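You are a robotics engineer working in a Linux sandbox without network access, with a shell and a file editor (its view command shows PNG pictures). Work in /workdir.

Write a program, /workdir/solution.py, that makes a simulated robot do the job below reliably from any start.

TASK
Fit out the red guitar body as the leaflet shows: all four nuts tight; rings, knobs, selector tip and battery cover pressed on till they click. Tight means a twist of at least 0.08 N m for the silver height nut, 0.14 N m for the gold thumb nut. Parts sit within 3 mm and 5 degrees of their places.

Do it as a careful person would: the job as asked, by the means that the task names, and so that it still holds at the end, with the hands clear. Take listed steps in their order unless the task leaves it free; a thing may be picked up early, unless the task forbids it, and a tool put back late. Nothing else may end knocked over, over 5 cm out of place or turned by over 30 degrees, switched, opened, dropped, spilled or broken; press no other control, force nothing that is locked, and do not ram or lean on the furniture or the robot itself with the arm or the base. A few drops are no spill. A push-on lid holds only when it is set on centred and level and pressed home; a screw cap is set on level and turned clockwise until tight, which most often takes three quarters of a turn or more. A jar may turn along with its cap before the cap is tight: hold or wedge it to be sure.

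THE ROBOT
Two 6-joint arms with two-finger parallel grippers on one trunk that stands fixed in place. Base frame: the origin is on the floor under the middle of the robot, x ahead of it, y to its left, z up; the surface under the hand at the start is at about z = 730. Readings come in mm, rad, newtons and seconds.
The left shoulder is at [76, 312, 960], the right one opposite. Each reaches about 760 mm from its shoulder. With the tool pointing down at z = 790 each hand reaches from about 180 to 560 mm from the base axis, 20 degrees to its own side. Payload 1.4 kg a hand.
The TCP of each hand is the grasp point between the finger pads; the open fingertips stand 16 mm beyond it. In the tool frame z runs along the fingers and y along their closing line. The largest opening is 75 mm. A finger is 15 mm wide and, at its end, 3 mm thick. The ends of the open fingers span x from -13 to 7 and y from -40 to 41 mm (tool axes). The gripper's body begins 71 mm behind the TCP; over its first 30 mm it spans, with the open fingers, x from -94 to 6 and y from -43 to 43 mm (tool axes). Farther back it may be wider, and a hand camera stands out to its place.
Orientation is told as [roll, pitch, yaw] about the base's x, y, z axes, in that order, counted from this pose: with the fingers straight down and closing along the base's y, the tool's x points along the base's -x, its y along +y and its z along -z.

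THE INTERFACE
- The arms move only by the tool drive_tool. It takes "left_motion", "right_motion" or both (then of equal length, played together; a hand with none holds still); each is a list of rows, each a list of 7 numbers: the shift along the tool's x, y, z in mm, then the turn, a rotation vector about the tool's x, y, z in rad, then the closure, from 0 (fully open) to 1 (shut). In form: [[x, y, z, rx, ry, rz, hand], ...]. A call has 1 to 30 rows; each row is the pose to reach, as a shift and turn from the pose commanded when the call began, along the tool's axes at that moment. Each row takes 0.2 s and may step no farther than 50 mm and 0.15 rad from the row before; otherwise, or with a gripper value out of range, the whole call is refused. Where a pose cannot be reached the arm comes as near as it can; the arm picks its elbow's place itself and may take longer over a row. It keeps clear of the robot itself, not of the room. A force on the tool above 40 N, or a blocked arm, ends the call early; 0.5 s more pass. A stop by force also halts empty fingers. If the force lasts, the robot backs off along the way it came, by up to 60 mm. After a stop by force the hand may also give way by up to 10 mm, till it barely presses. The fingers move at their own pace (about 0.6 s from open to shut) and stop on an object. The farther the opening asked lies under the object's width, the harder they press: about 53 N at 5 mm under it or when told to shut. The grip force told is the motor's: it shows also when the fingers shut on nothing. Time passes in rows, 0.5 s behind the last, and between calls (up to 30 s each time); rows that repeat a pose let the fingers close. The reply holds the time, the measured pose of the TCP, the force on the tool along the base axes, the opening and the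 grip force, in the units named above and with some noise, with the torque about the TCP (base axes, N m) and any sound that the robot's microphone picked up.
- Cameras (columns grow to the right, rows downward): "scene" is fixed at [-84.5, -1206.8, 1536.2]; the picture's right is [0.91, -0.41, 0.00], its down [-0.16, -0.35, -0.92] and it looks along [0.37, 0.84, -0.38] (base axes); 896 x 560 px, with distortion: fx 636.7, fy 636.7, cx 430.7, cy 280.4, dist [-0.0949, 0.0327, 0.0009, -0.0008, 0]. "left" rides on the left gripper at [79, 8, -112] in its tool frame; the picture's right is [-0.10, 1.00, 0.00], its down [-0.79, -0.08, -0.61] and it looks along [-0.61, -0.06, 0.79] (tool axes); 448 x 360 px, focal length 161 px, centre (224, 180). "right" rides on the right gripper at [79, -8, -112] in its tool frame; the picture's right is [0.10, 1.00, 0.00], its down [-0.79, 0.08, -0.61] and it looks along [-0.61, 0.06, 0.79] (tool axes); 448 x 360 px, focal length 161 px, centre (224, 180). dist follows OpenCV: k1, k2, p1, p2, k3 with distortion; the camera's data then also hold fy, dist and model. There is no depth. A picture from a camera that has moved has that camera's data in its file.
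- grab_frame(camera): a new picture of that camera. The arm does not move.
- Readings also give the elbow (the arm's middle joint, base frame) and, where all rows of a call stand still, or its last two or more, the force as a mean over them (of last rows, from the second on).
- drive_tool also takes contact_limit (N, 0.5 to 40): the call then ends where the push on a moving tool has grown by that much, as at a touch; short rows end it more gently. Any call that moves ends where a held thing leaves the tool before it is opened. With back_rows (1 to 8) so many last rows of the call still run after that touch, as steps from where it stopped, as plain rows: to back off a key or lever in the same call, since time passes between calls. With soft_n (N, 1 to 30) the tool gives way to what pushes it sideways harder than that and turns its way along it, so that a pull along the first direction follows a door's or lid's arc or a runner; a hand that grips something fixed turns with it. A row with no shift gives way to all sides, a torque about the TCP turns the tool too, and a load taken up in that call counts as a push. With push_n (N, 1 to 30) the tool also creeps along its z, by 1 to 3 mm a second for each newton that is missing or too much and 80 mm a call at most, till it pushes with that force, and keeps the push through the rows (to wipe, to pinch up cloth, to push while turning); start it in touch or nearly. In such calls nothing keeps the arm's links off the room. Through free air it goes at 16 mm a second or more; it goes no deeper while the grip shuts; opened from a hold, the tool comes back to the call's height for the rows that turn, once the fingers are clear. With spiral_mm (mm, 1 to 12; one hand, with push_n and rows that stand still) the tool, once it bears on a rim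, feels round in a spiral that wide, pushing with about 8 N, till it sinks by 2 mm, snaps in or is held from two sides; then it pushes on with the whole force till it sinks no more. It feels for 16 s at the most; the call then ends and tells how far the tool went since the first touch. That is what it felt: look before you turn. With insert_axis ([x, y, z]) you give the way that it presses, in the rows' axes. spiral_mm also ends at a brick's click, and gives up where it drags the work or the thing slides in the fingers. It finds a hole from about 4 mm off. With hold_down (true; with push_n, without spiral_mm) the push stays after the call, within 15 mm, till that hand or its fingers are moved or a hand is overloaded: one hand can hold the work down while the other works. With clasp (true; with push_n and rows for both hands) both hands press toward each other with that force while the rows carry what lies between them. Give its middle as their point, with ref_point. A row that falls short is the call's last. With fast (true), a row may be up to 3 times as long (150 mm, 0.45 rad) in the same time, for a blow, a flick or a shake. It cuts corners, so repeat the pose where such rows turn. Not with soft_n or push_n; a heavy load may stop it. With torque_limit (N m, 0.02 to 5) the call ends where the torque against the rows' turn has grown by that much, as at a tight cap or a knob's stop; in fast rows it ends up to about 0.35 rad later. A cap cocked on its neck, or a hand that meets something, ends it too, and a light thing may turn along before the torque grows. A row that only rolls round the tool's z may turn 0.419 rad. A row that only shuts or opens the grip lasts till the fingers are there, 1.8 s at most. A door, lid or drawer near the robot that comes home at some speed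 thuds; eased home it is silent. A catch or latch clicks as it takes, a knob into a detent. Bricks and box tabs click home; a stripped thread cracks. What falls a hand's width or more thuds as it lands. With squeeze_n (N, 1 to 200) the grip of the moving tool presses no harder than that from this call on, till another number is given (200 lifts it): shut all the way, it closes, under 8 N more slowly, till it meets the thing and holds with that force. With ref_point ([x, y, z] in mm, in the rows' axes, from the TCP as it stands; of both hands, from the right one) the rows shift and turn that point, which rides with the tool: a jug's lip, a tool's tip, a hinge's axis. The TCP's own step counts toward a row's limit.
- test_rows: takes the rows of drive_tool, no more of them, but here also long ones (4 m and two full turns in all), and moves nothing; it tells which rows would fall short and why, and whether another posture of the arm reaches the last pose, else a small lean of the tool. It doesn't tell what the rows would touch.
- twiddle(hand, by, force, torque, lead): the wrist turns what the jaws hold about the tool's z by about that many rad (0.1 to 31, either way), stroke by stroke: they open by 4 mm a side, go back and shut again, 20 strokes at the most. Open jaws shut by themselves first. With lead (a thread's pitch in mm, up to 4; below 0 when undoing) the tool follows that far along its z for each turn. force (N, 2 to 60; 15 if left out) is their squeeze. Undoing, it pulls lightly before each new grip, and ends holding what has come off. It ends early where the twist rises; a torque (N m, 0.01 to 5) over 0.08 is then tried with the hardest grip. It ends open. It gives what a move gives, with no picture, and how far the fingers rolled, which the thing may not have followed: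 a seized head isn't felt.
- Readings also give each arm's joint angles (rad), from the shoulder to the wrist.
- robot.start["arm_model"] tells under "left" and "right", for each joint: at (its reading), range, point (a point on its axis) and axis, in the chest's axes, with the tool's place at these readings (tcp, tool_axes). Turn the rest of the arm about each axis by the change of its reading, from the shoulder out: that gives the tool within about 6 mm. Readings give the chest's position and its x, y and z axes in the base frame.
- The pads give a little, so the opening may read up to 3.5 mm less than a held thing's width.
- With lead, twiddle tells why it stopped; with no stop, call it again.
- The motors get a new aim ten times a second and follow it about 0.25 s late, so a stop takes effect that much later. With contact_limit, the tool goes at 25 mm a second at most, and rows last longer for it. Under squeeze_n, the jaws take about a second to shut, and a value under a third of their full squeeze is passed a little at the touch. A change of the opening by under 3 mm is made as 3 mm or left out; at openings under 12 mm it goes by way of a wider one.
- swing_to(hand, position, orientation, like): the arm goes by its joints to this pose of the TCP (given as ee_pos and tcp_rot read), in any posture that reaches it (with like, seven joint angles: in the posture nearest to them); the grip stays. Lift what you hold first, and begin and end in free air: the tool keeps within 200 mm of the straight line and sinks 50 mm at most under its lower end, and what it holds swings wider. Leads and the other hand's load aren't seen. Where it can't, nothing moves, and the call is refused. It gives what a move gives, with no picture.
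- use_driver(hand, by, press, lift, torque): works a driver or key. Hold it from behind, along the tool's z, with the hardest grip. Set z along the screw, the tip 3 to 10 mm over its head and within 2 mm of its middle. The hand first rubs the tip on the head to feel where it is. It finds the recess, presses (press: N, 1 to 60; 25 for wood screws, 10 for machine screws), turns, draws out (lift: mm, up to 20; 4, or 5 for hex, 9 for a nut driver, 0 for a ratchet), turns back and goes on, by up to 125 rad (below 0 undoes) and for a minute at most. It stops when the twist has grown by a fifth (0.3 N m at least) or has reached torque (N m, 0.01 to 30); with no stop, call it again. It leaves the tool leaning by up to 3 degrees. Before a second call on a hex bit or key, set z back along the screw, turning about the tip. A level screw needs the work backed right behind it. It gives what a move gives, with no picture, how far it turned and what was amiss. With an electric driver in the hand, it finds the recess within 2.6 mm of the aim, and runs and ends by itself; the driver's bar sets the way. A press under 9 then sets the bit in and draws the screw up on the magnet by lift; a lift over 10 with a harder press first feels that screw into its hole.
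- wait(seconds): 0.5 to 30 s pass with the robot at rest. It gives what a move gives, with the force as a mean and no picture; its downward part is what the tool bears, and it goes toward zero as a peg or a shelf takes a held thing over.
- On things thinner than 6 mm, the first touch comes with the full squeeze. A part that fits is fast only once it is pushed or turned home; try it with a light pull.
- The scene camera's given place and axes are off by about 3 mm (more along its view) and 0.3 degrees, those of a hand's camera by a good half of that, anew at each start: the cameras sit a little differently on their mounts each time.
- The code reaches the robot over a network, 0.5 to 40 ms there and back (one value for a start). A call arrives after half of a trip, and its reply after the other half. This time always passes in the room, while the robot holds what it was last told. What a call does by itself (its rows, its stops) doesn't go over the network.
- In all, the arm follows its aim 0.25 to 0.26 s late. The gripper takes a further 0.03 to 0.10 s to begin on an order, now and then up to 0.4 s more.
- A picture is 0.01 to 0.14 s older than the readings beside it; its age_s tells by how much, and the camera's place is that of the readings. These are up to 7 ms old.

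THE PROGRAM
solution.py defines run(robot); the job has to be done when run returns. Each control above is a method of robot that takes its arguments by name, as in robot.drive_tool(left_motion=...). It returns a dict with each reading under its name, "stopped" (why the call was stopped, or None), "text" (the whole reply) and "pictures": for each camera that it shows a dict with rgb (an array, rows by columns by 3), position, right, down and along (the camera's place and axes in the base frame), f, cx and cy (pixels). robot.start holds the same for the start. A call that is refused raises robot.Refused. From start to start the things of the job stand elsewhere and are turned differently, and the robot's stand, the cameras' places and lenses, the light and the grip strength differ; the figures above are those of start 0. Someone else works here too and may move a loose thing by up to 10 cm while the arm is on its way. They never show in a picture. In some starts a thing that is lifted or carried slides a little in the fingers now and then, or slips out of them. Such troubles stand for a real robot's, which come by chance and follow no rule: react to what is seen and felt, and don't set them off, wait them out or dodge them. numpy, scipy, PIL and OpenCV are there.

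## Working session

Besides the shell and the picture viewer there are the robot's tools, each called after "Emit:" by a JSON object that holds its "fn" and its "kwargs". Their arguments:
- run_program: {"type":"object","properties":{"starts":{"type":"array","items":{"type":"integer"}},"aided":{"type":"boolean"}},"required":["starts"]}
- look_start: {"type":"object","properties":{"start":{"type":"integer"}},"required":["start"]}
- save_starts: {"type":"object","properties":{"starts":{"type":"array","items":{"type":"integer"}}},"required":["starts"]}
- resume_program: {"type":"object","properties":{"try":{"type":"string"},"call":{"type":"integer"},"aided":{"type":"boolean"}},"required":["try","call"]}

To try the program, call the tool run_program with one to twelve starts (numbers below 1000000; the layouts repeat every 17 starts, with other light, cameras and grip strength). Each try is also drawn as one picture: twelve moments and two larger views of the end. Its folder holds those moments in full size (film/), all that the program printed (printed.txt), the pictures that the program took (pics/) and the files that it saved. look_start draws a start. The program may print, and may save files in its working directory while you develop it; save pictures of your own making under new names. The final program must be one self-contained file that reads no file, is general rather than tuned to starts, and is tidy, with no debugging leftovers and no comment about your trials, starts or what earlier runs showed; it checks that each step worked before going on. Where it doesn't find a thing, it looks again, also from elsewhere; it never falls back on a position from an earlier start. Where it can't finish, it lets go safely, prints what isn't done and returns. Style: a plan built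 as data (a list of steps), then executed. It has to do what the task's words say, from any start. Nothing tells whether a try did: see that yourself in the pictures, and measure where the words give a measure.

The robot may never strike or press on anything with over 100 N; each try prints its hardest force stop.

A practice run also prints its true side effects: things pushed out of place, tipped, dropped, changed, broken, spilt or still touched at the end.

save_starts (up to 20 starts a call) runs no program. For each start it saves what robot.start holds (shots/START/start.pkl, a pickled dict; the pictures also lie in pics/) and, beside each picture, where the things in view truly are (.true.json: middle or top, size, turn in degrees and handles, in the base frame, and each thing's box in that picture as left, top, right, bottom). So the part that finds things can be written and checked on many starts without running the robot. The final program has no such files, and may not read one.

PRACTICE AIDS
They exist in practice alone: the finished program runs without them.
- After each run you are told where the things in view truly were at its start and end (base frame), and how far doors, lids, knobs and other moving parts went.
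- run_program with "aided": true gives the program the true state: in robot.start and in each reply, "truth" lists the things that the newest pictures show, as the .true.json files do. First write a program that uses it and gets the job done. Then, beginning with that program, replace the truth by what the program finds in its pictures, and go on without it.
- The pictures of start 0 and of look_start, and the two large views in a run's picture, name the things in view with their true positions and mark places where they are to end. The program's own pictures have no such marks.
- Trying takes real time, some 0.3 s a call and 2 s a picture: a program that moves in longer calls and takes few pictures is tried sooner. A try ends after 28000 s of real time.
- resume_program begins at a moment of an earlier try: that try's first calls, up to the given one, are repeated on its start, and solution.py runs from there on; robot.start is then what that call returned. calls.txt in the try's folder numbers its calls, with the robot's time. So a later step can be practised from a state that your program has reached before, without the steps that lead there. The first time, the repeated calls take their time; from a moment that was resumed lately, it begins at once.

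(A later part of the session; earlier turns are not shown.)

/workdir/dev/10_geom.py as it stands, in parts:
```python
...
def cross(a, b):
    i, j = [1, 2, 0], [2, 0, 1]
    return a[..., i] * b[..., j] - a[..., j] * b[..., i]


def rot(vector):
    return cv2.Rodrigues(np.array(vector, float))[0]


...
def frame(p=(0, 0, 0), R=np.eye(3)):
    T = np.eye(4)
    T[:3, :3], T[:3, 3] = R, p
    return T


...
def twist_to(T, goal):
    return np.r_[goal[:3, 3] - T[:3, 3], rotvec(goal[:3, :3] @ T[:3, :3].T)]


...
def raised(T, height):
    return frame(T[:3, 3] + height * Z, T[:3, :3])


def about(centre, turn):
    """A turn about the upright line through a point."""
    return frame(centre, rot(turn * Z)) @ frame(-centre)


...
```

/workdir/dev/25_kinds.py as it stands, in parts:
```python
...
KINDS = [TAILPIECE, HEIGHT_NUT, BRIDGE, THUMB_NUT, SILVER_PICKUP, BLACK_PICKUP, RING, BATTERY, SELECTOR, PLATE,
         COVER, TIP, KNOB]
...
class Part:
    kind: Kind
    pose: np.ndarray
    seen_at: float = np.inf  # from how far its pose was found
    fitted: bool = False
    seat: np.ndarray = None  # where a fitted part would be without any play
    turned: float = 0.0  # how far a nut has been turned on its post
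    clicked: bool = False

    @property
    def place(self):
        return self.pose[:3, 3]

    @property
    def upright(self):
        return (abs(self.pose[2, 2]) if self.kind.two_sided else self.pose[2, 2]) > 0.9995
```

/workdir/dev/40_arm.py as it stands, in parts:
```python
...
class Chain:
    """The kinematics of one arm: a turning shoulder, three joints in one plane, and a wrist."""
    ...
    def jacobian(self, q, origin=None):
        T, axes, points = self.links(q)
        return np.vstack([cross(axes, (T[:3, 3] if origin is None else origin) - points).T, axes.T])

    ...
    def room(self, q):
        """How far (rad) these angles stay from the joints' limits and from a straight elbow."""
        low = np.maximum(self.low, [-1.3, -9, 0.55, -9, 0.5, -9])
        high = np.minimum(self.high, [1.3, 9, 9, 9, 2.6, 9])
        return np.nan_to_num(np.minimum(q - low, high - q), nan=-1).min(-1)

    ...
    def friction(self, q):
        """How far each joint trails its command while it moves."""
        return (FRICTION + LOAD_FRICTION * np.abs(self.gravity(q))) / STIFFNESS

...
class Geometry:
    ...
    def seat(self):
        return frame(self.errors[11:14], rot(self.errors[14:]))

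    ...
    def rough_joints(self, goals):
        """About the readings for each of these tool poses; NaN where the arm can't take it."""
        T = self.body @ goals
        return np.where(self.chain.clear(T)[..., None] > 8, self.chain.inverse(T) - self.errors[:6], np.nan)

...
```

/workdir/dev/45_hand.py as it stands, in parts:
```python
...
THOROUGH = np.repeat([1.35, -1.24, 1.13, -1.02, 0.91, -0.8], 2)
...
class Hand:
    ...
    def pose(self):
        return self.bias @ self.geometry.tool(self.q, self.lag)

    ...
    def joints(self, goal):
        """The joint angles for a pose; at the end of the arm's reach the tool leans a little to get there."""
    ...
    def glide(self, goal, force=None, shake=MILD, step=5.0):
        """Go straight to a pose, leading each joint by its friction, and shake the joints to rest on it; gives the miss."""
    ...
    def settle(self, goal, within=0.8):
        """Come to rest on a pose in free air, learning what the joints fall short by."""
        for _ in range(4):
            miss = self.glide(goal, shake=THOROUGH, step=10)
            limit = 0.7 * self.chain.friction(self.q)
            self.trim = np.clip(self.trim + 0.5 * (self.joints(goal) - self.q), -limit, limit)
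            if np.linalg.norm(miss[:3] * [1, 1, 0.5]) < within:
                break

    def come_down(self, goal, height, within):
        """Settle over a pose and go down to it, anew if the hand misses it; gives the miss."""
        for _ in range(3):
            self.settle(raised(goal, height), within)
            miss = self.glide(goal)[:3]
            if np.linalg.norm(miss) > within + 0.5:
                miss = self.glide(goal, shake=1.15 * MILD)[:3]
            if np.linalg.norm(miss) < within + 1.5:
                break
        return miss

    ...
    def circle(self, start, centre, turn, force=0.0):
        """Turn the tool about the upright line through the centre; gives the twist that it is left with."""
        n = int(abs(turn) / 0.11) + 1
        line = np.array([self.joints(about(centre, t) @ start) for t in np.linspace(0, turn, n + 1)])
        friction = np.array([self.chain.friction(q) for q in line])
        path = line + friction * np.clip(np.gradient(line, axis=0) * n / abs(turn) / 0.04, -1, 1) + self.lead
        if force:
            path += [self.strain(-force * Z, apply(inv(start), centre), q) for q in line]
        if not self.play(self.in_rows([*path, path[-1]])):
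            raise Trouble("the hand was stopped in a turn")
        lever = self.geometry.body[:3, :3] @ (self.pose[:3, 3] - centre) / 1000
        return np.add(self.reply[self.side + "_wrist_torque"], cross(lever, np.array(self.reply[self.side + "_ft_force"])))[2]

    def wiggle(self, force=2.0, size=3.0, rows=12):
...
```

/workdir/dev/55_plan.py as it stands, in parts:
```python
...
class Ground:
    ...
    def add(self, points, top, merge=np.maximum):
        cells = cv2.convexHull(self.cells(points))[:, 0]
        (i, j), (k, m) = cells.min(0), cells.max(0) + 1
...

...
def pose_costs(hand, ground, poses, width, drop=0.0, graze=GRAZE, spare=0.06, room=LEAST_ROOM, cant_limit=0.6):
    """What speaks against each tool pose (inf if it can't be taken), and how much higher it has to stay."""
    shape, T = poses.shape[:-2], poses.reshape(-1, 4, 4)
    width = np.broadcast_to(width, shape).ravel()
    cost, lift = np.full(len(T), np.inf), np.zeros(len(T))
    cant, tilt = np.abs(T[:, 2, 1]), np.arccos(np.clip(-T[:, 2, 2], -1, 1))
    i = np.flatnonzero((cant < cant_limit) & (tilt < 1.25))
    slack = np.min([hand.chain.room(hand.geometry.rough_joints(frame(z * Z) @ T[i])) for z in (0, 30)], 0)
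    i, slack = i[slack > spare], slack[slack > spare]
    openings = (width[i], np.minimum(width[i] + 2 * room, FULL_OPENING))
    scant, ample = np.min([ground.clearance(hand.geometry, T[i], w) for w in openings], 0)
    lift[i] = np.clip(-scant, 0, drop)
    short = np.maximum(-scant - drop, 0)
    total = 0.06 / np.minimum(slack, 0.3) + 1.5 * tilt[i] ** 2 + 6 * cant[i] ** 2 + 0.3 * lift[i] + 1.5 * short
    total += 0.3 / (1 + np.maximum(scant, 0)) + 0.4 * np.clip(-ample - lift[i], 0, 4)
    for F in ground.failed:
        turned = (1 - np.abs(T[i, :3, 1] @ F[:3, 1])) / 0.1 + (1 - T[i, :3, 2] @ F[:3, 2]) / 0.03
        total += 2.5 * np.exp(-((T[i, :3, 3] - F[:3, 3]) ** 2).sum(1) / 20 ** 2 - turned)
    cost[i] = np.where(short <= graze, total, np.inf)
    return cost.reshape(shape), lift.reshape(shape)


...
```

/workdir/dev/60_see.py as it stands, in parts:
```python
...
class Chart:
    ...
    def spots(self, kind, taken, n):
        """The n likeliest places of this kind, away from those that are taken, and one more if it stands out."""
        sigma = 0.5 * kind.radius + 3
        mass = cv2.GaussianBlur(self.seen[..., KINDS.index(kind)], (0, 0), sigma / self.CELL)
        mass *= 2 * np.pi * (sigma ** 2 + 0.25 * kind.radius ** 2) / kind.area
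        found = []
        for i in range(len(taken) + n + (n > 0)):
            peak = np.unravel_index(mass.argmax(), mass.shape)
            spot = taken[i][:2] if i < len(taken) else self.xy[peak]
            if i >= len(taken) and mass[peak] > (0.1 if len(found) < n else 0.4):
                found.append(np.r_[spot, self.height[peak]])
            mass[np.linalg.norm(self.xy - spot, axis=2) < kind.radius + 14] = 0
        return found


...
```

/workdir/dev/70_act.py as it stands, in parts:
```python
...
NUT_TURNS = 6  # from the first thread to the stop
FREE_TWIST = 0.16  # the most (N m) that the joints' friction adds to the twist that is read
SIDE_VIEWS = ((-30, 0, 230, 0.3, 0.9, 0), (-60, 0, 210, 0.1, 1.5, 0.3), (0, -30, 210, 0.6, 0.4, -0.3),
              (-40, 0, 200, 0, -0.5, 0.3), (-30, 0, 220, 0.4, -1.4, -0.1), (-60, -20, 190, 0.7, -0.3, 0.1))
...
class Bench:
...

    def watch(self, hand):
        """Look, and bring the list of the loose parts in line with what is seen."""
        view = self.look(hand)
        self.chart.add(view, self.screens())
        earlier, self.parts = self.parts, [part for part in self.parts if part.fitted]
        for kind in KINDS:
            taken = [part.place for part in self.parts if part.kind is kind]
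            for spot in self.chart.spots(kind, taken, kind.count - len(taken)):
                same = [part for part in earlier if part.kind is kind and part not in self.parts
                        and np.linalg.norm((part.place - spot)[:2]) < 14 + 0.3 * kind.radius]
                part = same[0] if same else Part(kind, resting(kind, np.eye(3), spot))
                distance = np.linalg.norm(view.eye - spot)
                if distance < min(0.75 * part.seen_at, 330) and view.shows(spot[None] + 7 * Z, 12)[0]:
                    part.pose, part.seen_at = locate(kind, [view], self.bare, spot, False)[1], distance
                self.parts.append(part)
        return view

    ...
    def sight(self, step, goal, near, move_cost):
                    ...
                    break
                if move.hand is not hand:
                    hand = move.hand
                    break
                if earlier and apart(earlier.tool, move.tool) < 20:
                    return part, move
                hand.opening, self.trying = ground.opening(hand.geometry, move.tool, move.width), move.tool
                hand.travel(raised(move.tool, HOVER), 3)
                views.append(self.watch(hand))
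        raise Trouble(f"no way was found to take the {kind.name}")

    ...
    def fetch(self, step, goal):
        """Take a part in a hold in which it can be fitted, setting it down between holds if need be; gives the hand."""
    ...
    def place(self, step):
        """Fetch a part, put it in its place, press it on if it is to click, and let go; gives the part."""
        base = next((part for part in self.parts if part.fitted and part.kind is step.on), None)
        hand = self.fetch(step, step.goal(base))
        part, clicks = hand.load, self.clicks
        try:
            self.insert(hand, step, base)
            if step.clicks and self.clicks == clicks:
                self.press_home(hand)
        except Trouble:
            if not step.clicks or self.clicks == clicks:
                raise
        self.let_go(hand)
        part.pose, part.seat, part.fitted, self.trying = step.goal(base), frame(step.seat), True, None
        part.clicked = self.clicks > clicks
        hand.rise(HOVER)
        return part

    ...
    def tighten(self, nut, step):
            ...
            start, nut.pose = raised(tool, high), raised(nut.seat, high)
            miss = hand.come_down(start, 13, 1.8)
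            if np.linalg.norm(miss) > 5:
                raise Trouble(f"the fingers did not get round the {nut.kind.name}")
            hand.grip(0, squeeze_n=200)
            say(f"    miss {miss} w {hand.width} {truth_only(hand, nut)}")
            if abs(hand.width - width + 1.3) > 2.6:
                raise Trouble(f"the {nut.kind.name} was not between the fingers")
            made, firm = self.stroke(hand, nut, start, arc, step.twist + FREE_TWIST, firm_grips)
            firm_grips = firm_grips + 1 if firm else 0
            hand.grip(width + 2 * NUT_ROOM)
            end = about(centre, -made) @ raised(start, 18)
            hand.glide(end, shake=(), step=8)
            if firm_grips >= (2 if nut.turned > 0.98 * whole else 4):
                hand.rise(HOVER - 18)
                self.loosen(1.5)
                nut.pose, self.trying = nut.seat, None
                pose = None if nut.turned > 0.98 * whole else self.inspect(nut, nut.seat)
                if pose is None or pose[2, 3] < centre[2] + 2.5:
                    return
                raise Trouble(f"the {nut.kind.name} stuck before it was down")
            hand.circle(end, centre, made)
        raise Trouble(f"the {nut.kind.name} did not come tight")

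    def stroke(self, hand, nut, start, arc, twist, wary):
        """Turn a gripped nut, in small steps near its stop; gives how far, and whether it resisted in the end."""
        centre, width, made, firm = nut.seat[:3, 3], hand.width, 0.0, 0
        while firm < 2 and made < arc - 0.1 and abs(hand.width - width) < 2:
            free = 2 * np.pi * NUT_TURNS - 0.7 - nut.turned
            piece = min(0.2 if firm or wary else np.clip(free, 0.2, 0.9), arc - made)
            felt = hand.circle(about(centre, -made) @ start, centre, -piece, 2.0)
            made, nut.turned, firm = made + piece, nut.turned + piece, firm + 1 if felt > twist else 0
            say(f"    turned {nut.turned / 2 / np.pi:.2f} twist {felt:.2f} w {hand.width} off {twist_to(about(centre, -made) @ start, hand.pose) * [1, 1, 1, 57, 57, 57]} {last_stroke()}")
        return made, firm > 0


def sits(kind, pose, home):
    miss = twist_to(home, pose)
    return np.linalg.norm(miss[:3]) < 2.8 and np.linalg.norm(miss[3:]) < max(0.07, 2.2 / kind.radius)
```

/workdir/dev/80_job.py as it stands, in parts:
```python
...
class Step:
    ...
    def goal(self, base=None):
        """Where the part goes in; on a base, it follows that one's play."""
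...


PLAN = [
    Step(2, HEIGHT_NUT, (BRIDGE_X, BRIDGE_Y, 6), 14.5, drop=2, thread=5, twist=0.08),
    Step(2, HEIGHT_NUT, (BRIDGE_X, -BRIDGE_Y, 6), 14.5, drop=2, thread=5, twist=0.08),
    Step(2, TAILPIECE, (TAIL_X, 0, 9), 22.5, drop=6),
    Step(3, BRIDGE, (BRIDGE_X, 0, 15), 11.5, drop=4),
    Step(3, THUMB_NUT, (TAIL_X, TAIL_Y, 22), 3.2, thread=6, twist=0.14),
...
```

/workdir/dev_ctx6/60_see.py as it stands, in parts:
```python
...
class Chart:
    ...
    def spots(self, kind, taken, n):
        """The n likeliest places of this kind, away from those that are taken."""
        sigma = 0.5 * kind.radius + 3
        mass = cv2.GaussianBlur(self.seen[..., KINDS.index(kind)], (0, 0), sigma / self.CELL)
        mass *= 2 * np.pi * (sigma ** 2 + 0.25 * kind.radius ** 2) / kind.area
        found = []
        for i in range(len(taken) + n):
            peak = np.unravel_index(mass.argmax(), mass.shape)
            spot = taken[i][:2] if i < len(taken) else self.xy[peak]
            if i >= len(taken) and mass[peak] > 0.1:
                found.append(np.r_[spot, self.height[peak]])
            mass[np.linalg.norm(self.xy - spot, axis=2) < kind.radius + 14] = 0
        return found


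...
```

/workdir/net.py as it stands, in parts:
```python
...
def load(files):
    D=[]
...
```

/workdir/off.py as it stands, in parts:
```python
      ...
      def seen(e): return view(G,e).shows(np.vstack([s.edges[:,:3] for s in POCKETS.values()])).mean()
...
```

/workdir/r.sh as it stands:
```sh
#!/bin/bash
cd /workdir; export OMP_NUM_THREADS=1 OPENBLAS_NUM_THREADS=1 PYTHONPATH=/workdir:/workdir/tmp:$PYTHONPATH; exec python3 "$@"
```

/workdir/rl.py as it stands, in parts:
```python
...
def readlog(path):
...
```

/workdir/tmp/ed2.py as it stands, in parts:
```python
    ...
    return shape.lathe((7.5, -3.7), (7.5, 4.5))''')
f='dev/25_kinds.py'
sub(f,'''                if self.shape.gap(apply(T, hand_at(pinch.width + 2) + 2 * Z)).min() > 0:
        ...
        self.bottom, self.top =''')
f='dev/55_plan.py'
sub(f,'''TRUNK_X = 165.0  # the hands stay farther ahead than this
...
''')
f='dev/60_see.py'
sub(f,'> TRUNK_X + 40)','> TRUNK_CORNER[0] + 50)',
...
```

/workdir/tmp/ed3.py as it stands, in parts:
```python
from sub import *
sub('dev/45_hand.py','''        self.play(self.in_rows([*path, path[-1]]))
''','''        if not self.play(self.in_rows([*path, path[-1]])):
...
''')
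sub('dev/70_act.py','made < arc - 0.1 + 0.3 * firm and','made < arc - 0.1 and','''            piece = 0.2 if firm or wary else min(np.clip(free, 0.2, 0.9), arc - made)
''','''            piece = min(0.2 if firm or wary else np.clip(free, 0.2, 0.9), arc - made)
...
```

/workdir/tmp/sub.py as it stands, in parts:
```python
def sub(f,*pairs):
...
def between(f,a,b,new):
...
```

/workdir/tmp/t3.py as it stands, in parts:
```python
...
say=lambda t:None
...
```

Emit:
{"fn": "run_program", "kwargs": {"starts": [92], "aided": true}}

```text
start 92: the program ran to its end; ended at 89 s after 72 calls; force stops 0; side effects: none; picture: runs/027_start92/film.png
truly, at the start (base frame, mm): black guitar pickup middle [554.0, 408.0, 755.0], turned -172.0 degrees; silver guitar pickup middle [462.0, 446.0, 749.0], turned 90.0 degrees; silver guitar bridge middle [411.0, 151.0, 747.0], turned 175.0 degrees; gold tailpiece middle [371.0, 245.0, 736.0], turned 0.0 degrees; silver control plate middle [483.0, -437.0, 754.0], turned 42.0 degrees; pickup selector middle [584.0, -324.0, 763.0], turned -161.0 degrees; blue preamp battery middle [421.0, -239.0, 750.0], turned 176.0 degrees; cream pickup ring middle [630.0, 412.0, 746.0], turned -159.0 degrees; cream pickup ring middle [701.0, 289.0, 747.0], turned 75.0 degrees; gold thumb nut middle [588.0, 220.0, 748.0], turned -108.0 degrees; silver height nut middle [420.0, 304.0, 746.0], turned -147.0 degrees; gold thumb nut middle [366.0, 337.0, 740.0], turned -81.0 degrees; black control knob middle [722.0, -256.0, 740.0], turned -104.0 degrees; black control knob middle [534.0, -345.0, 750.0], turned 89.0 degrees; orange selector tip middle [406.0, -184.0, 748.0], turned 63.0 degrees; black battery cover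 middle [445.0, -327.0, 751.0], turned -178.0 degrees
truly, at the end (base frame, mm): black guitar pickup middle [554.0, 408.0, 755.0], turned -172.0 degrees; silver guitar pickup middle [462.0, 446.0, 749.0], turned 90.0 degrees; silver guitar bridge middle [411.0, 151.0, 747.0], turned 175.0 degrees; gold tailpiece middle [371.0, 245.0, 736.0], turned 0.0 degrees; silver control plate middle [483.0, -437.0, 754.0], turned 42.0 degrees; pickup selector middle [584.0, -324.0, 763.0], turned -161.0 degrees; blue preamp battery middle [421.0, -239.0, 750.0], turned 176.0 degrees; cream pickup ring middle [630.0, 412.0, 746.0], turned -159.0 degrees; cream pickup ring middle [701.0, 289.0, 747.0], turned 75.0 degrees; silver height nut middle [677.0, 202.0, 746.0], turned 154.0 degrees; gold thumb nut middle [588.0, 220.0, 748.0], turned -108.0 degrees; silver height nut middle [420.0, 304.0, 746.0], turned -147.0 degrees; gold thumb nut middle [366.0, 337.0, 740.0], turned -81.0 degrees; black control knob middle [722.0, -256.0, 740.0], turned -104.0 degrees; black control knob middle [534.0, -345.0, 750.0], turned 89.0 degrees; orange selector tip middle [406.0, -184.0, 748.0], turned 63.0 degrees
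```

```bash
cd /workdir && cat > tmp/x12.py <<'E'
import pickle,numpy as np,sys
np.set_printoptions(precision=1,suppress=True,linewidth=200)
o=pickle.load(open(f'runs/027_start92/out.pkl','rb'))
for k,v in o.items():
    if k in('q0','F'): continue
    v=np.array(v); print(k)
    for r in v: print('      lag',r[:6]*1e3,'q',r[7:13]*1e3,'jl',r[13:]*1e3)
E
./r.sh tmp/x12.py
```

```text
0.0002
      lag [ 5.6 25.7 -0.4 10.7 11.6 11.1] q [ 5.6 25.7 -0.4 10.7 11.6 11.1] jl [ 5. 27. -2. 11. 13. 12.]
      lag [ 5.8 25.9 -0.6 10.9 11.8 11.3] q [ 5.6 25.7 -0.4 10.7 11.6 11.1] jl [ 5.2 25.2 -2.2 11.2 13.2 11.2]
      lag [ 5.8 25.9 -0.9 11.4 11.9 11.3] q [ 5.4 25.5 -0.5 11.  11.5 10.9] jl [ 5.4 25.4 -2.4 11.4 11.4 11.4]
      lag [ 5.8 26.  -1.3 11.8 12.  11.4] q [ 5.2 25.4 -0.7 11.2 11.4 10.8] jl [ 5.6 25.6 -0.6 11.6 11.6 11.6]
      lag [ 6.2 24.4  1.9  8.6 12.9 11.3] q [ 5.4 23.6  2.7  7.8 12.1 10.5] jl [ 5.8 25.8 -0.8 11.8 11.8 11.8]
      lag [ 6.2 24.5  1.6  9.  13.  11.3] q [ 5.2 23.5  2.6  8.  12.  10.3] jl [ 6. 26. -1. 12. 12. 12.]
      lag [ 6.4 24.7  1.4  9.2 13.2 11.5] q [ 5.2 23.5  2.6  8.  12.  10.3] jl [ 6.2 26.2 -1.2 12.2 12.2 12.2]
      lag [ 6.4 24.7  1.   9.7 13.3 11.6] q [ 5.  23.3  2.4  8.3 11.9 10.2] jl [ 6.4 26.4 -1.4 12.4 12.4 12.4]
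      lag [ 6.6 24.8 -0.1 11.  12.3 10.1] q [ 5.  23.2  1.5  9.4 10.7  8.5] jl [ 6.6 26.6 -1.6 12.6 12.6 10.6]
      lag [ 6.5 25.3 -1.3 11.8 12.4 10.1] q [ 4.7 23.5  0.5 10.  10.6  8.3] jl [ 5.8 26.8 -1.8 12.8 12.8 10.8]
      lag [ 5.  26.  -2.4 12.4 12.7 10.6] q [ 3.  24.  -0.4 10.4 10.7  8.6] jl [ 4. 27. -2. 13. 12.  9.]
0.0006
      lag [  4.9  27.  -12.   12.9  10.9  12.3] q [  4.9  27.  -12.   12.9  10.9  12.3] jl [  5.  28. -16.  14.  10.  11.]
      lag [  5.1  27.  -10.7  12.3  10.1  11. ] q [  4.5  26.4 -10.1  11.7   9.5  10.4] jl [  4.6  28.6 -14.6  14.6  10.6  11.6]
      lag [  4.4  28.2 -13.2  14.1   9.9  10.5] q [  3.2  27.  -12.   12.9   8.7   9.3] jl [  3.2  29.2 -15.2  15.2   9.2  10.2]
      lag [ 3.7 29.1 -5.1 10.7  8.1  9.4] q [ 1.9 27.3 -3.3  8.9  6.3  7.6] jl [ 3.8 28.8 -4.8 10.8  9.8 10.8]
      lag [ 1.3 29.2 -5.  11.   7.5  8.4] q [-1.1 26.8 -2.6  8.6  5.1  6. ] jl [ 0.4 29.4 -5.4 11.4  8.4  7.4]
      lag [ 2.1 29.5 -5.4 11.8  8.3  9.2] q [-0.9 26.5 -2.4  8.8  5.3  6.2] jl [ 1. 30. -6. 12.  9.  8.]
      lag [ 3.3 29.2 -4.7 11.3 11.  10.8] q [-0.3 25.6 -1.1  7.7  7.4  7.2] jl [ 1.6 30.6 -6.6 12.6  9.6  8.6]
      lag [ 3.7 29.7 -5.5 12.2 11.5 11.3] q [-0.5 25.5 -1.3  8.   7.3  7.1] jl [ 2.2 31.2 -7.2 13.2 10.2  9.2]
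      lag [ 4.3 30.3 -6.1 12.8 12.1 11.9] q [-0.5 25.5 -1.3  8.   7.3  7.1] jl [ 2.8 31.8 -7.8 13.8 10.8  9.8]
      lag [ 4.8 31.4 -8.  14.2 12.7 12.4] q [-0.6 26.  -2.6  8.8  7.3  7. ] jl [ 3.4 32.4 -8.4 14.4 11.4 10.4]
      lag [  5.3  33.1 -10.9  16.   13.2  12.9] q [-0.7 27.1 -4.9 10.   7.2  6.9] jl [ 4. 33. -9. 15. 12. 11.]
0.002
      lag [ 3.6 24.9 -0.8  3.9 11.8 13.7] q [ 3.6 24.9 -0.8  3.9 11.8 13.7] jl [ 4. 27. -3.  6. 11. 14.]
      lag [ 4.9 26.7 -2.4  5.7 12.3 13.5] q [ 2.9 24.7 -0.4  3.7 10.3 11.5] jl [ 4. 29. -5.  8. 12. 13.]
      lag [ 6.6 28.6 -4.2  7.6 13.5 14.5] q [ 2.6 24.6 -0.2  3.6  9.5 10.5] jl [ 6. 31. -7. 10. 12. 13.]
      lag [ 5.9 32.3 -7.2  8.5 13.9 10.8] q [-0.1 26.3 -1.2  2.5  7.9  4.8] jl [ 6. 31. -6.  8. 12. 10.]
      lag [ 5.7 34.  -9.3 10.5 10.5 11.2] q [-2.3 26.  -1.3  2.5  2.5  3.2] jl [ 5. 33. -8. 10. 11. 12.]
      lag [ 5.9 34.7 -9.7 11.5 13.5  8. ] q [-4.1 24.7  0.3  1.5  3.5 -2. ] jl [  5.  35. -10.  12.  13.   8.]
      lag [  6.   36.3 -11.   13.2  14.5   8.5] q [-6.  24.3  1.   1.2  2.5 -3.5] jl [  5.  37. -12.  14.  15.   9.]
      lag [  3.   31.9 -10.6  10.4  10.2   8.2] q [-11.   17.9   3.4  -3.6  -3.8  -5.8] jl [  2.  32. -12.  13.  10.   7.]
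      lag [  4.3  33.2 -11.4  11.5  10.8   9.7] q [-11.7  17.2   4.6  -4.5  -5.2  -6.3] jl [  4.  34. -14.  15.  10.   9.]
      lag [  6.1  35.1 -13.5  13.8  12.7  11.5] q [-11.9  17.1   4.5  -4.2  -5.3  -6.5] jl [  6.  36. -16.  17.  12.  11.]
      lag [  7.7  36.8 -15.4  16.   14.5  13.2] q [-12.3  16.8   4.6  -4.   -5.5  -6.8] jl [  8.  38. -18.  19.  14.  13.]
0.005
      lag [  6.7  34.  -16.5  13.8  11.7  12.8] q [  6.7  34.  -16.5  13.8  11.7  12.8] jl [  7.  35. -17.  14.  11.  12.]
      lag [  9.1  34.1 -15.5  17.6  16.1  12.2] q [  4.1  29.1 -10.5  12.6  11.1   7.2] jl [  9.  33. -15.  18.  16.  12.]
      lag [  7.3  34.1 -10.4  10.8  14.3  13.9] q [-2.7 24.1 -0.4  0.8  4.3  3.9] jl [  7.  35. -13.  12.  14.  14.]
      lag [  5.8  38.2 -13.1  12.9  11.6  10.1] q [-9.2 23.2  1.9 -2.1 -3.4 -4.9] jl [  6.  40. -18.  17.  12.  12.]
      lag [  6.   35.9 -17.8  16.6   9.4   9. ] q [-14.   15.9   2.2  -3.4 -10.6 -11. ] jl [  6.  38. -20.  19.   9.  10.]
      lag [ 4.4 26.8  1.9  4.1  7.2 11.7] q [-20.6   1.8  26.9 -20.9 -17.8 -13.3] jl [ 4. 29. -2.  8.  7. 11.]
      lag [ 6.2 32.2 -6.2 12.3 11.1 12.5] q [-23.8   2.2  23.8 -17.7 -18.9 -17.5] jl [ 6. 34. -7. 13. 10. 11.]
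      lag [  3.9  34.7 -11.7  15.7   8.2  14.3] q [-31.1  -0.3  23.3 -19.3 -26.8 -20.7] jl [  4.  35. -12.  16.   8.  13.]
      lag [ 7.9 31.6 -6.1 11.8 10.8 12.3] q [-32.1  -8.4  33.9 -28.2 -29.2 -27.7] jl [ 7. 30. -5. 11. 11. 12.]
      lag [ 5.8 31.7 -6.7 11.8  8.3 14.1] q [-39.2 -13.3  38.3 -33.2 -36.7 -30.9] jl [ 5. 33. -8. 14.  7. 14.]
      lag [ 8.5 31.2 -9.  13.8 12.5 11.9] q [-41.5 -18.8  41.  -36.2 -37.5 -38.1] jl [ 8. 30. -6. 12. 12. 12.]
0.012
      lag [ 7.5 29.8 -5.4 14.4 10.1 10.8] q [ 7.5 29.8 -5.4 14.4 10.1 10.8] jl [ 7. 30. -5. 14. 10. 11.]
      lag [ 6.1 27.7 -2.   9.6 10.6 13.3] q [-5.9 15.7 10.  -2.4 -1.4  1.3] jl [ 7. 26.  0.  7. 11. 12.]
      lag [  3.   37.6 -10.1  17.8   8.6  10.3] q [-21.   13.6  13.9  -6.2 -15.4 -13.7] jl [  2.  38. -12.  18.   6.   8.]
      lag [ 6.4 28.  -1.7  5.2 15.4 12.8] q [-29.6  -8.   34.3 -30.8 -20.6 -23.2] jl [ 5. 28.  1.  3. 14. 12.]
      lag [ 3.1 29.6 -3.8 11.9  9.3 10.3] q [-44.9 -18.4  44.2 -36.1 -38.7 -37.7] jl [ 3. 29. -3. 10.  9. 10.]
      lag [ 4.  30.  -7.9 13.  12.4 12.5] q [-56.  -30.   52.1 -47.  -47.6 -47.5] jl [ 4. 29. -8. 12. 12. 13.]
      lag [ 3.2 28.7 -9.6 11.9 12.2 10.1] q [-68.8 -43.3  62.4 -60.1 -59.8 -61.9] jl [  2.  29. -11.  13.  12.  11.]
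      lag [  0.2  34.9 -21.3  25.1   5.6  10. ] q [-83.8 -49.1  62.7 -58.9 -78.4 -74. ] jl [  0.  36. -23.  25.   5.   9.]
      lag [  3.   32.2 -15.4  18.1   7.3   9.9] q [-93.  -63.8  80.6 -77.9 -88.7 -86.1] jl [  2.  34. -17.  20.   6.   9.]
      lag [  5.4  31.4 -14.   17.6  12.5  14.8] q [-102.6  -76.6   94.   -90.4  -95.5  -93.2] jl [  5.  32. -14.  18.  11.  14.]
      lag [  4.4  33.4 -13.8  17.4   9.9  11.5] q [-115.6  -86.6  106.2 -102.6 -110.1 -108.5] jl [  3.  33. -13.  18.   9.  12.]
zero
      lag [  5.9  38.7 -13.6  18.   10.4  11.1] q [  5.9  38.7 -13.6  18.   10.4  11.1] jl [  5.  37. -10.  16.  11.  11.]
      lag [  5.9  36.3 -10.2  15.2  11.1  10.7] q [  5.9  36.3 -10.2  15.2  11.1  10.7] jl [  5.  35. -10.  16.  10.  11.]
      lag [  5.6  35.5 -10.   15.8  10.9  10.5] q [  5.6  35.5 -10.   15.8  10.9  10.5] jl [  5.  35. -10.  16.  10.  11.]
      lag [ 4.9 32.9 -6.1 11.9  9.2  9.5] q [ 4.9 32.9 -6.1 11.9  9.2  9.5] jl [  5.  35. -10.  16.  10.  11.]
      lag [  4.6  34.2 -10.3  15.8   9.9  11.1] q [  4.6  34.2 -10.3  15.8   9.9  11.1] jl [  5.  34. -10.  14.  10.  11.]
      lag [  4.4  34.6 -12.2  17.3   9.7  10.9] q [  4.4  34.6 -12.2  17.3   9.7  10.9] jl [  4.  34. -10.  14.  10.  11.]
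      lag [  4.7  33.1 -10.4  15.1  10.5  10.8] q [  4.7  33.1 -10.4  15.1  10.5  10.8] jl [  4.  32. -10.  14.  10.  11.]
```

```bash
cd /workdir && cat > tmp/x13.py <<'E'
from rl import *
np.set_printoptions(precision=2,suppress=True,linewidth=200)
d=readlog('runs/025_start92'); c=Chain(d['start'],'right')
O=[pickle.load(open(f'runs/026_start{s}/out.pkl','rb')) for s in (92,94,75)]; q0=O[0]['q0']; J=rot(-.3*Z)@c.jacobian(q0)[:3]
for k in O[0]:
    if k in('q0','F'): continue
    e=[np.array(o[k])[:,:6]@J.T for o in O]; e2=[np.array(o[k])[:,13:]@J.T for o in O]
    print('%-14s'%k,*['%s'%x.std(0,ddof=1) for x in e],'all',np.sqrt(np.mean([x.var(0,ddof=1) for x in e],0)),'joints',np.sqrt(np.mean([x.var(0,ddof=1) for x in e2],0)),'mean',np.mean([x.mean(0) for x in e],0))
for o in O:
    v=np.vstack([o[k] for k in o if k not in('q0','F','creep')]); dd=(v[:,:6]-v[:,13:]); print('pose-joints',(dd@J.T).mean(0),(dd@J.T).std(0),dd.mean(0)*1e3,dd.std(0)*1e3)
E
./r.sh tmp/x13.py
```

```text
creep          [0.08 0.14 0.43] [0.03 0.1  0.07] [0.03 0.15 0.16] all [0.06 0.13 0.27] joints [0.19 0.37 0.53] mean [ -1.37   1.84 -11.85]
oneway+        [0.93 1.26 1.55] [0.46 0.65 1.68] [0.72 0.36 1.99] all [0.73 0.84 1.75] joints [0.67 0.96 1.87] mean [ -1.16   3.51 -23.25]
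oneway         [1.08 0.72 1.31] [0.53 0.31 0.62] [0.65 0.46 1.25] all [0.79 0.52 1.11] joints [0.8  0.51 1.12] mean [ -1.39   1.53 -14.03]
thorough       [0.97 0.61 1.92] [0.38 0.31 1.44] [0.45 0.17 0.41] all [0.66 0.4  1.41] joints [0.64 0.42 1.37] mean [-1.77 -0.39 -4.08]
thorough hold  [0.91 0.9  2.19] [0.38 0.36 0.67] [0.63 0.34 0.9 ] all [0.68 0.59 1.42] joints [0.67 0.48 1.4 ] mean [-1.25 -0.37 -3.66]
long           [1.27 0.61 3.54] [0.17 0.22 0.93] [0.4  0.21 1.34] all [0.77 0.39 2.25] joints [0.9  0.36 2.41] mean [-1.12 -0.15 -3.53]
single         [1.89 1.09 4.11] [0.35 0.28 1.56] [0.58 0.43 1.64] all [1.16 0.69 2.71] joints [1.21 0.64 2.77] mean [-1.45 -0.23 -3.03]
same sign      [2.63 1.23 4.46] [0.81 0.43 1.45] [0.6  0.55 1.97] all [1.62 0.81 2.94] joints [1.58 0.85 2.8 ] mean [-0.73 -0.49 -3.17]
swing          [0.44 0.64 1.47] [0.49 0.42 0.97] [0.27 0.34 0.64] all [0.41 0.48 1.08] joints [0.49 0.45 1.23] mean [ -1.64   1.64 -17.63]
pose-joints [0.03 0.15 0.04] [0.17 0.39 0.4 ] [ 0.3  -0.   -0.1  -0.02  0.27  0.59] [0.77 0.88 1.7  1.51 1.04 0.82]
pose-joints [-0.08  0.07  0.02] [0.18 0.32 0.4 ] [-0.02 -0.24  0.29  0.08 -0.47 -0.07] [0.6  1.21 1.99 1.92 1.12 0.98]
pose-joints [-0.19  0.09  0.  ] [0.19 0.34 0.36] [ 0.09 -0.85  1.38 -0.38 -0.29 -0.2 ] [0.63 1.1  1.75 1.41 0.97 0.87]
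```

```bash
cd /workdir && cut -c1-170 runs/025_start92/say.txt | grep -v "turned " | head -120
```

```text
body [559.4  -5.6] known 23 ['tailpiece off 12', 'height nut off 144', 'bridge off 56', 'thumb nut off 133', 'black pickup off 59', 'ring off 39', 'control plate off 55']
height nut t 140 call 89 real 77 cpu 23
  seen [0.97] [0.71] [-310.2 -146.1  -32. ] T0 err [0.4 0.  0. ] trueT 0
    plan 7.7 take 1.6 onward 4.5 stops 0
  seen [1.1] [0.71] [-207.5  110.8  -32. ] T0 err [ 1.2 -0.1  0. ] trueT 0
    plan 9.9 take 3.1 onward 4.5 stops 63
  seen [1.01, 0.68] [0.69, 0.54] [-208.3  110.8  -32. ] T0 err [ 0.4 -0.1  0. ] trueT 0
  left tilt 38 final True opening 38 miss [-0.5 -0.6  1.7]
  width 17.5 of 20.0
    load 0.60 value -0.21 gain 0.05 moved 0.5 err [-0.  -0.2  0.1] trueT 0
  fitting at tilt 38 lift 0.0
    load 0.50 value -0.13 gain 0.10 moved 0.3 err [ 1.1 -0.3 -0.5] trueT 2
    load 0.56 value -0.19 gain 0.09 moved 0.2 err [ 1.3  0.  -0.2] trueT 1
  dab 0 aim [0. 0.] top 14.5 landed [-1.3 -0.  15.1] now [-1.5  0.6 15.3]
    load 0.62 value -0.21 gain 0.06 moved 0.2 err [ 1.6 -0.3 -0.6] trueT 1
  dab 1 aim [0.5 0. ] top 15.3 landed [ 0.  -1.4 15.6] now [-0.1 -0.3  8.7]
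  sink left -0.5 z 25.4 F [5.5, -1.0, -0.1] w 17.5
  inspect 0.51 n 53 like 0.38 off [ 0.4 -0.4  0.7 -0.7  1.9  0. ] true [-79.6  36.9  11. ] yaw 97.0 T 0
  strokes left tilt 38 turn 75
  TROUBLE the fingers did not get round the height nut | 
  inspect 0.47 n 46 like 0.23 off [ 0.7 -0.4 -1.6  1.3  0.7  0. ] true [-79.6  36.9  11. ] yaw 97.0 T 0
  strokes left tilt 45 turn 75
    miss [-1.2 -1.5 -0.9] w 18.5 true [-79.6  36.9  11. ] yaw 97.0 T 0
    miss [-1.6 -0.7 -1. ] w 17.5 true [-79.6  36.9  11. ] yaw 25.0 T 0
    miss [-1.2 -0.4 -1.1] w 18.5 true [-79.6  36.9  11. ] yaw -52.0 T 0
    miss [-1.4 -0.9 -0. ] w 18.5 true [-79.6  36.9  10. ] yaw -128.0 T 0
    miss [-1.3  1.2  0.1] w 17.5 true [-79.6  36.9  10. ] yaw 159.0 T 0
    miss [-1.  -0.9 -2.8] w 18.5 true [-79.6  36.9  10. ] yaw 83.0 T 0
    miss [-2.4 -1.3 -0.3] w 18.5 true [-79.6  36.9  10. ] yaw 7.0 T 0
    miss [-0.6 -1.2 -1.5] w 17.5 true [-79.6  36.9  10. ] yaw -65.0 T 0
    miss [1.2 0.9 1.1] w 18.5 true [-79.6  36.9  10. ] yaw -141.0 T 0
    miss [-0.   0.8 -0.1] w 18.5 true [-78.6  36.9   9. ] yaw 141.0 T 0
    miss [-0.5  0.   0. ] w 17.5 true [-78.6  36.9   9. ] yaw 68.0 T 0
    miss [-1.6 -0.7 -0.7] w 18.5 true [-78.6  36.9   9. ] yaw -7.0 T 0
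    miss [-0.2 -0.9  3.9] w 18.5 true [-78.6  36.9   9. ] yaw -84.0 T 0
    miss [ 1.  -0.1 -0.1] w 17.5 true [-78.6  36.9   9. ] yaw -157.0 T 0
    miss [-0.4  0.8 -0.1] w 18.5 true [-78.6  36.9   9. ] yaw 128.0 T 0
    miss [-0.3 -1.9 -1.3] w 18.5 true [-77.6  36.9   8. ] yaw 52.0 T 0
    miss [-0.8  1.1 -0.9] w 17.5 true [-77.6  36.9   8. ] yaw -20.0 T 0
    miss [-0.2  1.4  0.6] w 18.5 true [-77.6  36.9   8. ] yaw -98.0 T 0
    miss [-1.8 -1.2  0.1] w 18.5 true [-77.6  36.9   8. ] yaw -174.0 T 0
    miss [ 0.  -0.8 -1.5] w 17.5 true [-77.6  36.9   8. ] yaw 113.0 T 0
    miss [-0.4 -0.5 -2. ] w 18.5 true [-77.6  36.9   8. ] yaw 39.0 T 0
    miss [ 0.5 -1.  -0.6] w 18.5 true [-76.6  36.9   7. ] yaw -38.0 T 0
    miss [-2.   0.3 -1.4] w 17.5 true [-77.6  36.9   7. ] yaw -111.0 T 0
    miss [-0.1 -0.6 -1.9] w 18.5 true [-76.6  36.9   7. ] yaw 173.0 T 0
    miss [-0.3 -1.2 -0.9] w 18.5 true [-76.6  36.9   7. ] yaw 96.0 T 0
    miss [-0.5 -0.7 -0. ] w 17.5 true [-76.6  36.9   7. ] yaw 24.0 T 0
    miss [-0.7  0.2  0.6] w 18.5 true [-76.6  36.9   7. ] yaw -52.0 T 0
    miss [-0.2  0.2  0. ] w 18.5 true [-75.6  37.9   6. ] yaw -128.0 T 0
    miss [ 0.6  0.5 -0.1] w 17.5 true [-75.6  37.9   6. ] yaw 160.0 T 0
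TIME UP
end t 1019 call 462 real 541 cpu 60
```

```bash
cd /workdir && grep -E "turned (5\.[5-9]|6\.)|miss.*w |strokes|height nut t" runs/025_start94/say.txt | sed -E 's/off \[[^]]*\] //' | cut -c1-120 | awk '/turned/{print prev; prev=""; print; next} {prev=$0}' | grep -v '^$' | head -70; grep -E "turned" runs/025_start9[24]/say.txt | awk '{print $3, $(NF-4)}' | head -0; grep -E "turned (5\.[6-9]|6\.)" runs/025_start92/say.txt | sed -E 's/off \[[^]]*\] //' | cut -c1-120
```

```text
    miss [-0.   0.2  1. ] w 17.6 true [-79.7  36.9   7. ] yaw 55.0 T 0
    turned 5.50 twist 0.16 w 17.6 Tz 0.17 F [7.2, -5.5, -1.4]
    miss [0.3 0.2 1.4] w 17.6 true [-79.7  36.9   6. ] yaw -126.0 T 0
    turned 5.64 twist 0.11 w 17.5 Tz 0.12 F [-5.8, 1.3, 3.5]
    turned 5.79 twist 0.11 w 17.5 Tz 0.12 F [-4.9, 2.4, 0.6]
    turned 5.89 twist 0.20 w 17.5 Tz 0.19 F [9.9, -4.5, 0.2]
    turned 5.92 twist 0.27 w 17.5 Tz 0.26 F [9.3, -4.7, 0.7]
    turned 5.95 twist 0.31 w 17.5 Tz 0.3 F [8.3, -3.5, 0.2]
    miss [-0.5  0.2  1.7] w 18.7 true [-79.7  36.9   6. ] yaw 72.0 T 0
    turned 5.98 twist 0.30 w 18.7 Tz 0.3 F [-8.7, 2.2, 3.6]
    turned 6.02 twist 0.06 w 17.9 Tz 0.06 F [-7.6, 3.0, 4.0]
    turned 6.05 twist 0.63 w 17.6 Tz 0.64 F [-5.6, 1.3, 4.0]
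    turned 6.08 twist 0.56 w 18.5 Tz 0.57 F [-8.3, 2.0, 3.3]
    turned 5.63 twist 0.22 w 18.5 Tz 0.13 F [-10.5, 2.2, 3.4]
    turned 5.77 twist 0.15 w 18.5 Tz 0.11 F [-6.8, 1.9, 3.8]
    turned 5.83 twist 0.16 w 18.5 Tz 0.07 F [-10.8, 2.1, 3.5]
    turned 5.89 twist 0.10 w 17.5 Tz 0.11 F [7.8, -3.9, -0.1]
    turned 5.92 twist 0.12 w 17.5 Tz 0.11 F [-6.1, 2.4, 3.6]
    turned 5.95 twist 0.13 w 17.5 Tz 0.11 F [-6.8, 1.4, 3.1]
```

```bash
cd /workdir && cat tmp/sub.py && cat > tmp/e1.py <<'E'
from sub import *
sub('dev/45_hand.py',
'''        for _ in range(4):
            miss = self.glide(goal, shake=THOROUGH, step=10)
            limit = 0.7 * self.chain.friction(self.q)
            self.trim = np.clip(self.trim + 0.5 * (self.joints(goal) - self.q), -limit, limit)
            if np.linalg.norm(miss[:3] * [1, 1, 0.5]) < within:
                break
''','''        for slack in (1, 1.15, 1.3, 1.5, 2):
            miss = self.glide(goal, shake=THOROUGH, step=10)
            limit = 0.5 * self.chain.friction(self.q)
            self.trim = np.clip(self.trim + 0.2 * (self.joints(goal) - self.q), -limit, limit)
            if np.linalg.norm(miss[:3] * [1, 1, 0.4]) < slack * within:
                break
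''',
'''    def come_down(self, goal, height, within):
        """Settle over a pose and go down to it, anew if the hand misses it; gives the miss."""
        for _ in range(3):
            self.settle(raised(goal, height), within)
''','''    def come_down(self, goal, height, within):
        """Go down to a pose from over it, anew if the hand misses it; gives the miss."""
        for attempt in range(4):
            if attempt or np.linalg.norm(twist_to(goal, self.pose) * [1, 1, 0, 40, 40, 40]) > 2 * within:
                self.settle(raised(goal, height), within)
''',
'''        lever = self.geometry.body[:3, :3] @ (self.pose[:3, 3] - centre) / 1000
        return np.add(self.reply[self.side + "_wrist_torque"], cross(lever, np.array(self.reply[self.side + "_ft_force"])))[2]
''','''        return self.reply[self.side + "_wrist_torque"][2]
''')
sub('dev/55_plan.py',
'''    slack = np.min([hand.chain.room(hand.geometry.rough_joints(frame(z * Z) @ T[i])) for z in (0, 30)], 0)
    i, slack = i[slack > spare], slack[slack > spare]
''','''    q = np.array([hand.geometry.rough_joints(frame(z * Z) @ T[i]) for z in (0, 30)])
    slack = hand.chain.room(q).min(0)
    i, elbow, slack = i[slack > spare], q[0, slack > spare, 2], slack[slack > spare]
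''',
'''    total += 0.3 / (1 + np.maximum(scant, 0)) + 0.4''','''    total += 0.3 / (elbow - 0.3) ** 2  # a straight arm is hard to steer finely
    total += 0.3 / (1 + np.maximum(scant, 0)) + 0.4''')
sub('dev/60_see.py',
'''away from those that are taken, and one more if it stands out."""''','''away from those that are taken."""''',
'''range(len(taken) + n + (n > 0)):''','''range(len(taken) + n):''',
'''mass[peak] > (0.1 if len(found) < n else 0.4):''','''mass[peak] > 0.1:''')
sub('dev/25_kinds.py','''    clicked: bool = False
''','''    twists: list = field(default_factory=list)  # what was read while it turned freely
    clicked: bool = False
''')
sub('dev/70_act.py',
'''FREE_TWIST = 0.16  # the most (N m) that the joints' friction adds to the twist that is read
''','''FREE_TWIST = 0.17  # about the most (N m) that the joints' friction adds to the twist that is read
''',
'''    def watch(self, hand):
        """Look, and bring the list of the loose parts in line with what is seen."""''','''    def watch(self, hand, keep=None):
        """Look, and bring the list of the loose parts, but for one to keep, in line with what is seen."""''',
'''[part for part in self.parts if part.fitted]
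        for kind in KINDS:
            taken = [part.place for part in self.parts if part.kind is kind]
            for spot in self.chart.spots(kind, taken, kind.count - len(taken)):
''','''[part for part in self.parts if part.fitted or part is keep]
        for kind in KINDS:
            taken = [part.place for part in self.parts if part.kind is kind]
            spare = min(2, sum(other is kind for other, _ in self.doubts))
            for spot in self.chart.spots(kind, taken, kind.count - len(taken) + spare):
''',
'''views.append(self.watch(hand))''','''views.append(self.watch(hand, part))''',
'''            made, firm = self.stroke(hand, nut, start, arc, step.twist + FREE_TWIST, firm_grips)
''','''            made, firm = self.stroke(hand, nut, start, arc, step.twist, firm_grips)
''',
'''(2 if nut.turned > 0.98 * whole else 4)''','''(2 if nut.turned > 0.97 * whole else 4)''',
'''None if nut.turned > 0.98 * whole else''','''None if nut.turned > 0.97 * whole else''',
'''        hand = self.fetch(step, step.goal(base))
''','''        hand = self.fetch(step, step.goal(base))
        self.doubts = []
''')
between('dev/70_act.py','''    def stroke(self''','''

def sits(''','''    def stroke(self, hand, nut, start, arc, twist, wary):
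        """Turn a gripped nut, in small steps near its stop; gives how far, and whether it resisted with the twist."""
        centre, width, made = nut.seat[:3, 3], hand.width, 0.0
        limit = np.percentile(nut.twists + 5 * [FREE_TWIST], 85) + twist + 0.06
        while made < arc - 0.1 and abs(hand.width - width) < 2:
            free = 2 * np.pi * NUT_TURNS - 1.0 - nut.turned
            slipping = abs(hand.width - width) > 0.6
            piece = min(0.2 if wary or slipping else np.clip(free, 0.2, 1.4), arc - made)
            felt = hand.circle(about(centre, -made) @ start, centre, -piece, 2.0)
            made, nut.turned = made + piece, nut.turned + piece
            say(f"    turned {nut.turned / 2 / np.pi:.2f} twist {felt:.2f} of {limit:.2f} w {hand.width} off {twist_to(about(centre, -made) @ start, hand.pose) * [1, 1, 1, 57, 57, 57]}")
            if felt > limit:
                return made, True
            nut.twists += [felt] * (free > 1.4)
        return made, False
''')
E
./r.sh tmp/e1.py && sed -n '/def stroke/,/^def sits/p' dev/70_act.py | tail -8; cat > exp/late.py <<'E'
CAP = 1900
del PLAN[:6]
E
./b.sh late && cat tmp/s.sh tmp/t3.py
```

```text
def sub(f,*pairs):
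    f='/workdir/'+f; s=open(f).read()
    for a,b in zip(pairs[::2],pairs[1::2]):
        assert s.count(a)==1,(f,a,s.count(a)); s=s.replace(a,b)
    open(f,'w').write(s)
def between(f,a,b,new):
    f='/workdir/'+f; s=open(f).read(); assert s.count(a)==1,(f,a,s.count(a)); i=s.index(a); j=s.index(b,i) if b else len(s)
    open(f,'w').write(s[:i]+new+s[j:])
            say(f"    turned {nut.turned / 2 / np.pi:.2f} twist {felt:.2f} of {limit:.2f} w {hand.width} off {twist_to(about(centre, -made) @ start, hand.pose) * [1, 1, 1, 57, 57, 57]}")
            if felt > limit:
                return made, True
            nut.twists += [felt] * (free > 1.4)
        return made, False


def sits(kind, pose, home):
#!/bin/bash
# compact say.txt
sed 's/  */ /g; s/\[ /[/g; s/ \]/]/g; s/\. / /g; s/\.\]/]/g' /workdir/runs/$1/say.txt
import sys; sys.path.insert(0,'/workdir')
from label4 import *
say=lambda t:None
def layout(L):
    st=pickle.load(open(f'shots/{L}/start.pkl','rb')); rb=SimpleNamespace(start=st); hands=[Hand(rb,s) for s in ('left','right')]
    body=body_of(L)@inv(SHIFT)
    for h in hands: h.geometry.reset(body)
    seen={}; import json
    for c in ['scene','left','right']:
        for t in json.load(open(f'shots/{L}/pics/000_{c}.true.json'))['things']:
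            if t['name'] in NAMES: seen[canon(POSES,key(L,t))]=t
    parts=[Part(NAMES[t['name']],true_pose(t,L)[0]) for t in seen.values()]
    for k,T in POSES.items():
        if k[0]==L and k not in seen and sum(p.kind is NAMES[k[1]] for p in parts)<COUNT[NAMES[k[1]]]: parts.append(Part(NAMES[k[1]],frame(apply(SHIFT@inv(body_of(L)),k[2:5]),T[:3,:3])))
    for p in parts:
        if abs(p.pose[2,2])>.998: p.pose=resting(p.kind,turn_onto(p.pose[:3,2],Z*np.sign(p.pose[2,2]))@p.pose[:3,:3],np.r_[p.place[:2],-36 if p.place[2]+p.kind.bottom>-42 else -48])
    return hands,parts,body
if __name__=='__main__':
  for L in map(int,sys.argv[1:]):
    hands,parts,body=layout(L); out=[]; t=time.time(); total=0
    for step in PLAN:
        kind=step.kind
        c=[p for p in parts if p.kind is kind and not p.fitted]
        if not c: out.append('(no %s)'%kind.name); continue
        p=c[0]; goal=step.goal(); txt=''; at=apply(body,p.place).round().astype(int); T0=np.degrees(angle(p.pose[:3,2],Z))
        for n in range(6):
            m=plan_move(hands,Ground([q for q in parts if q is not p]),p,step,goal,None,MOVE_COST*(1+n))
            if m is None:
                sh=plan_slide(hands,Ground([q for q in parts if q is not p]),p); txt+=' NONE%s T%d slide %s'%(at,T0,sh if sh is None else sh.round())
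                if sh is None: break
                p.pose=frame(sh)@p.pose; continue
            txt+=' %s%d'%(m.hand.side[0],np.degrees(angle(m.tool[:3,2],-Z))); total+=1
            if m.final: break
            p.pose=m.target
        else: txt+=' LOOP'
        p.pose=goal; p.fitted=True
        if kind in (HEIGHT_NUT,THUMB_NUT):
            p.pose=p.seat=frame(step.seat); s=plan_stroke(hands,Ground([q for q in parts if q is not p]),p)
            txt+=' NOSTROKE' if s is None else ' [%s%d/%d]'%(s[0].side[0],np.degrees(angle(s[1][:3,2],-Z)),np.degrees(s[2]))
        out.append(kind.name.split()[-1][:3]+txt)
    print('L%d'%L,CEN[L],'%d moves %.0fs:'%(total,time.time()-t),';'.join(out),flush=True)
```

```bash
cd /workdir && nproc && free -g | head -2 && time (echo 0 1 2 3 4 5 6 7 8 9 10 11 12 13 14 15 16 | xargs -n1 -P$(nproc) ./r.sh tmp/t3.py 2>&1 | cut -c1-330 | sort -V)
```

```text
2
               total        used        free      shared  buff/cache   available
Mem:               3           0           3           0           0           3
Still running in the background as job /tmp/bash_jobs.1000/aa8977a42d2b (pid 9135).
```

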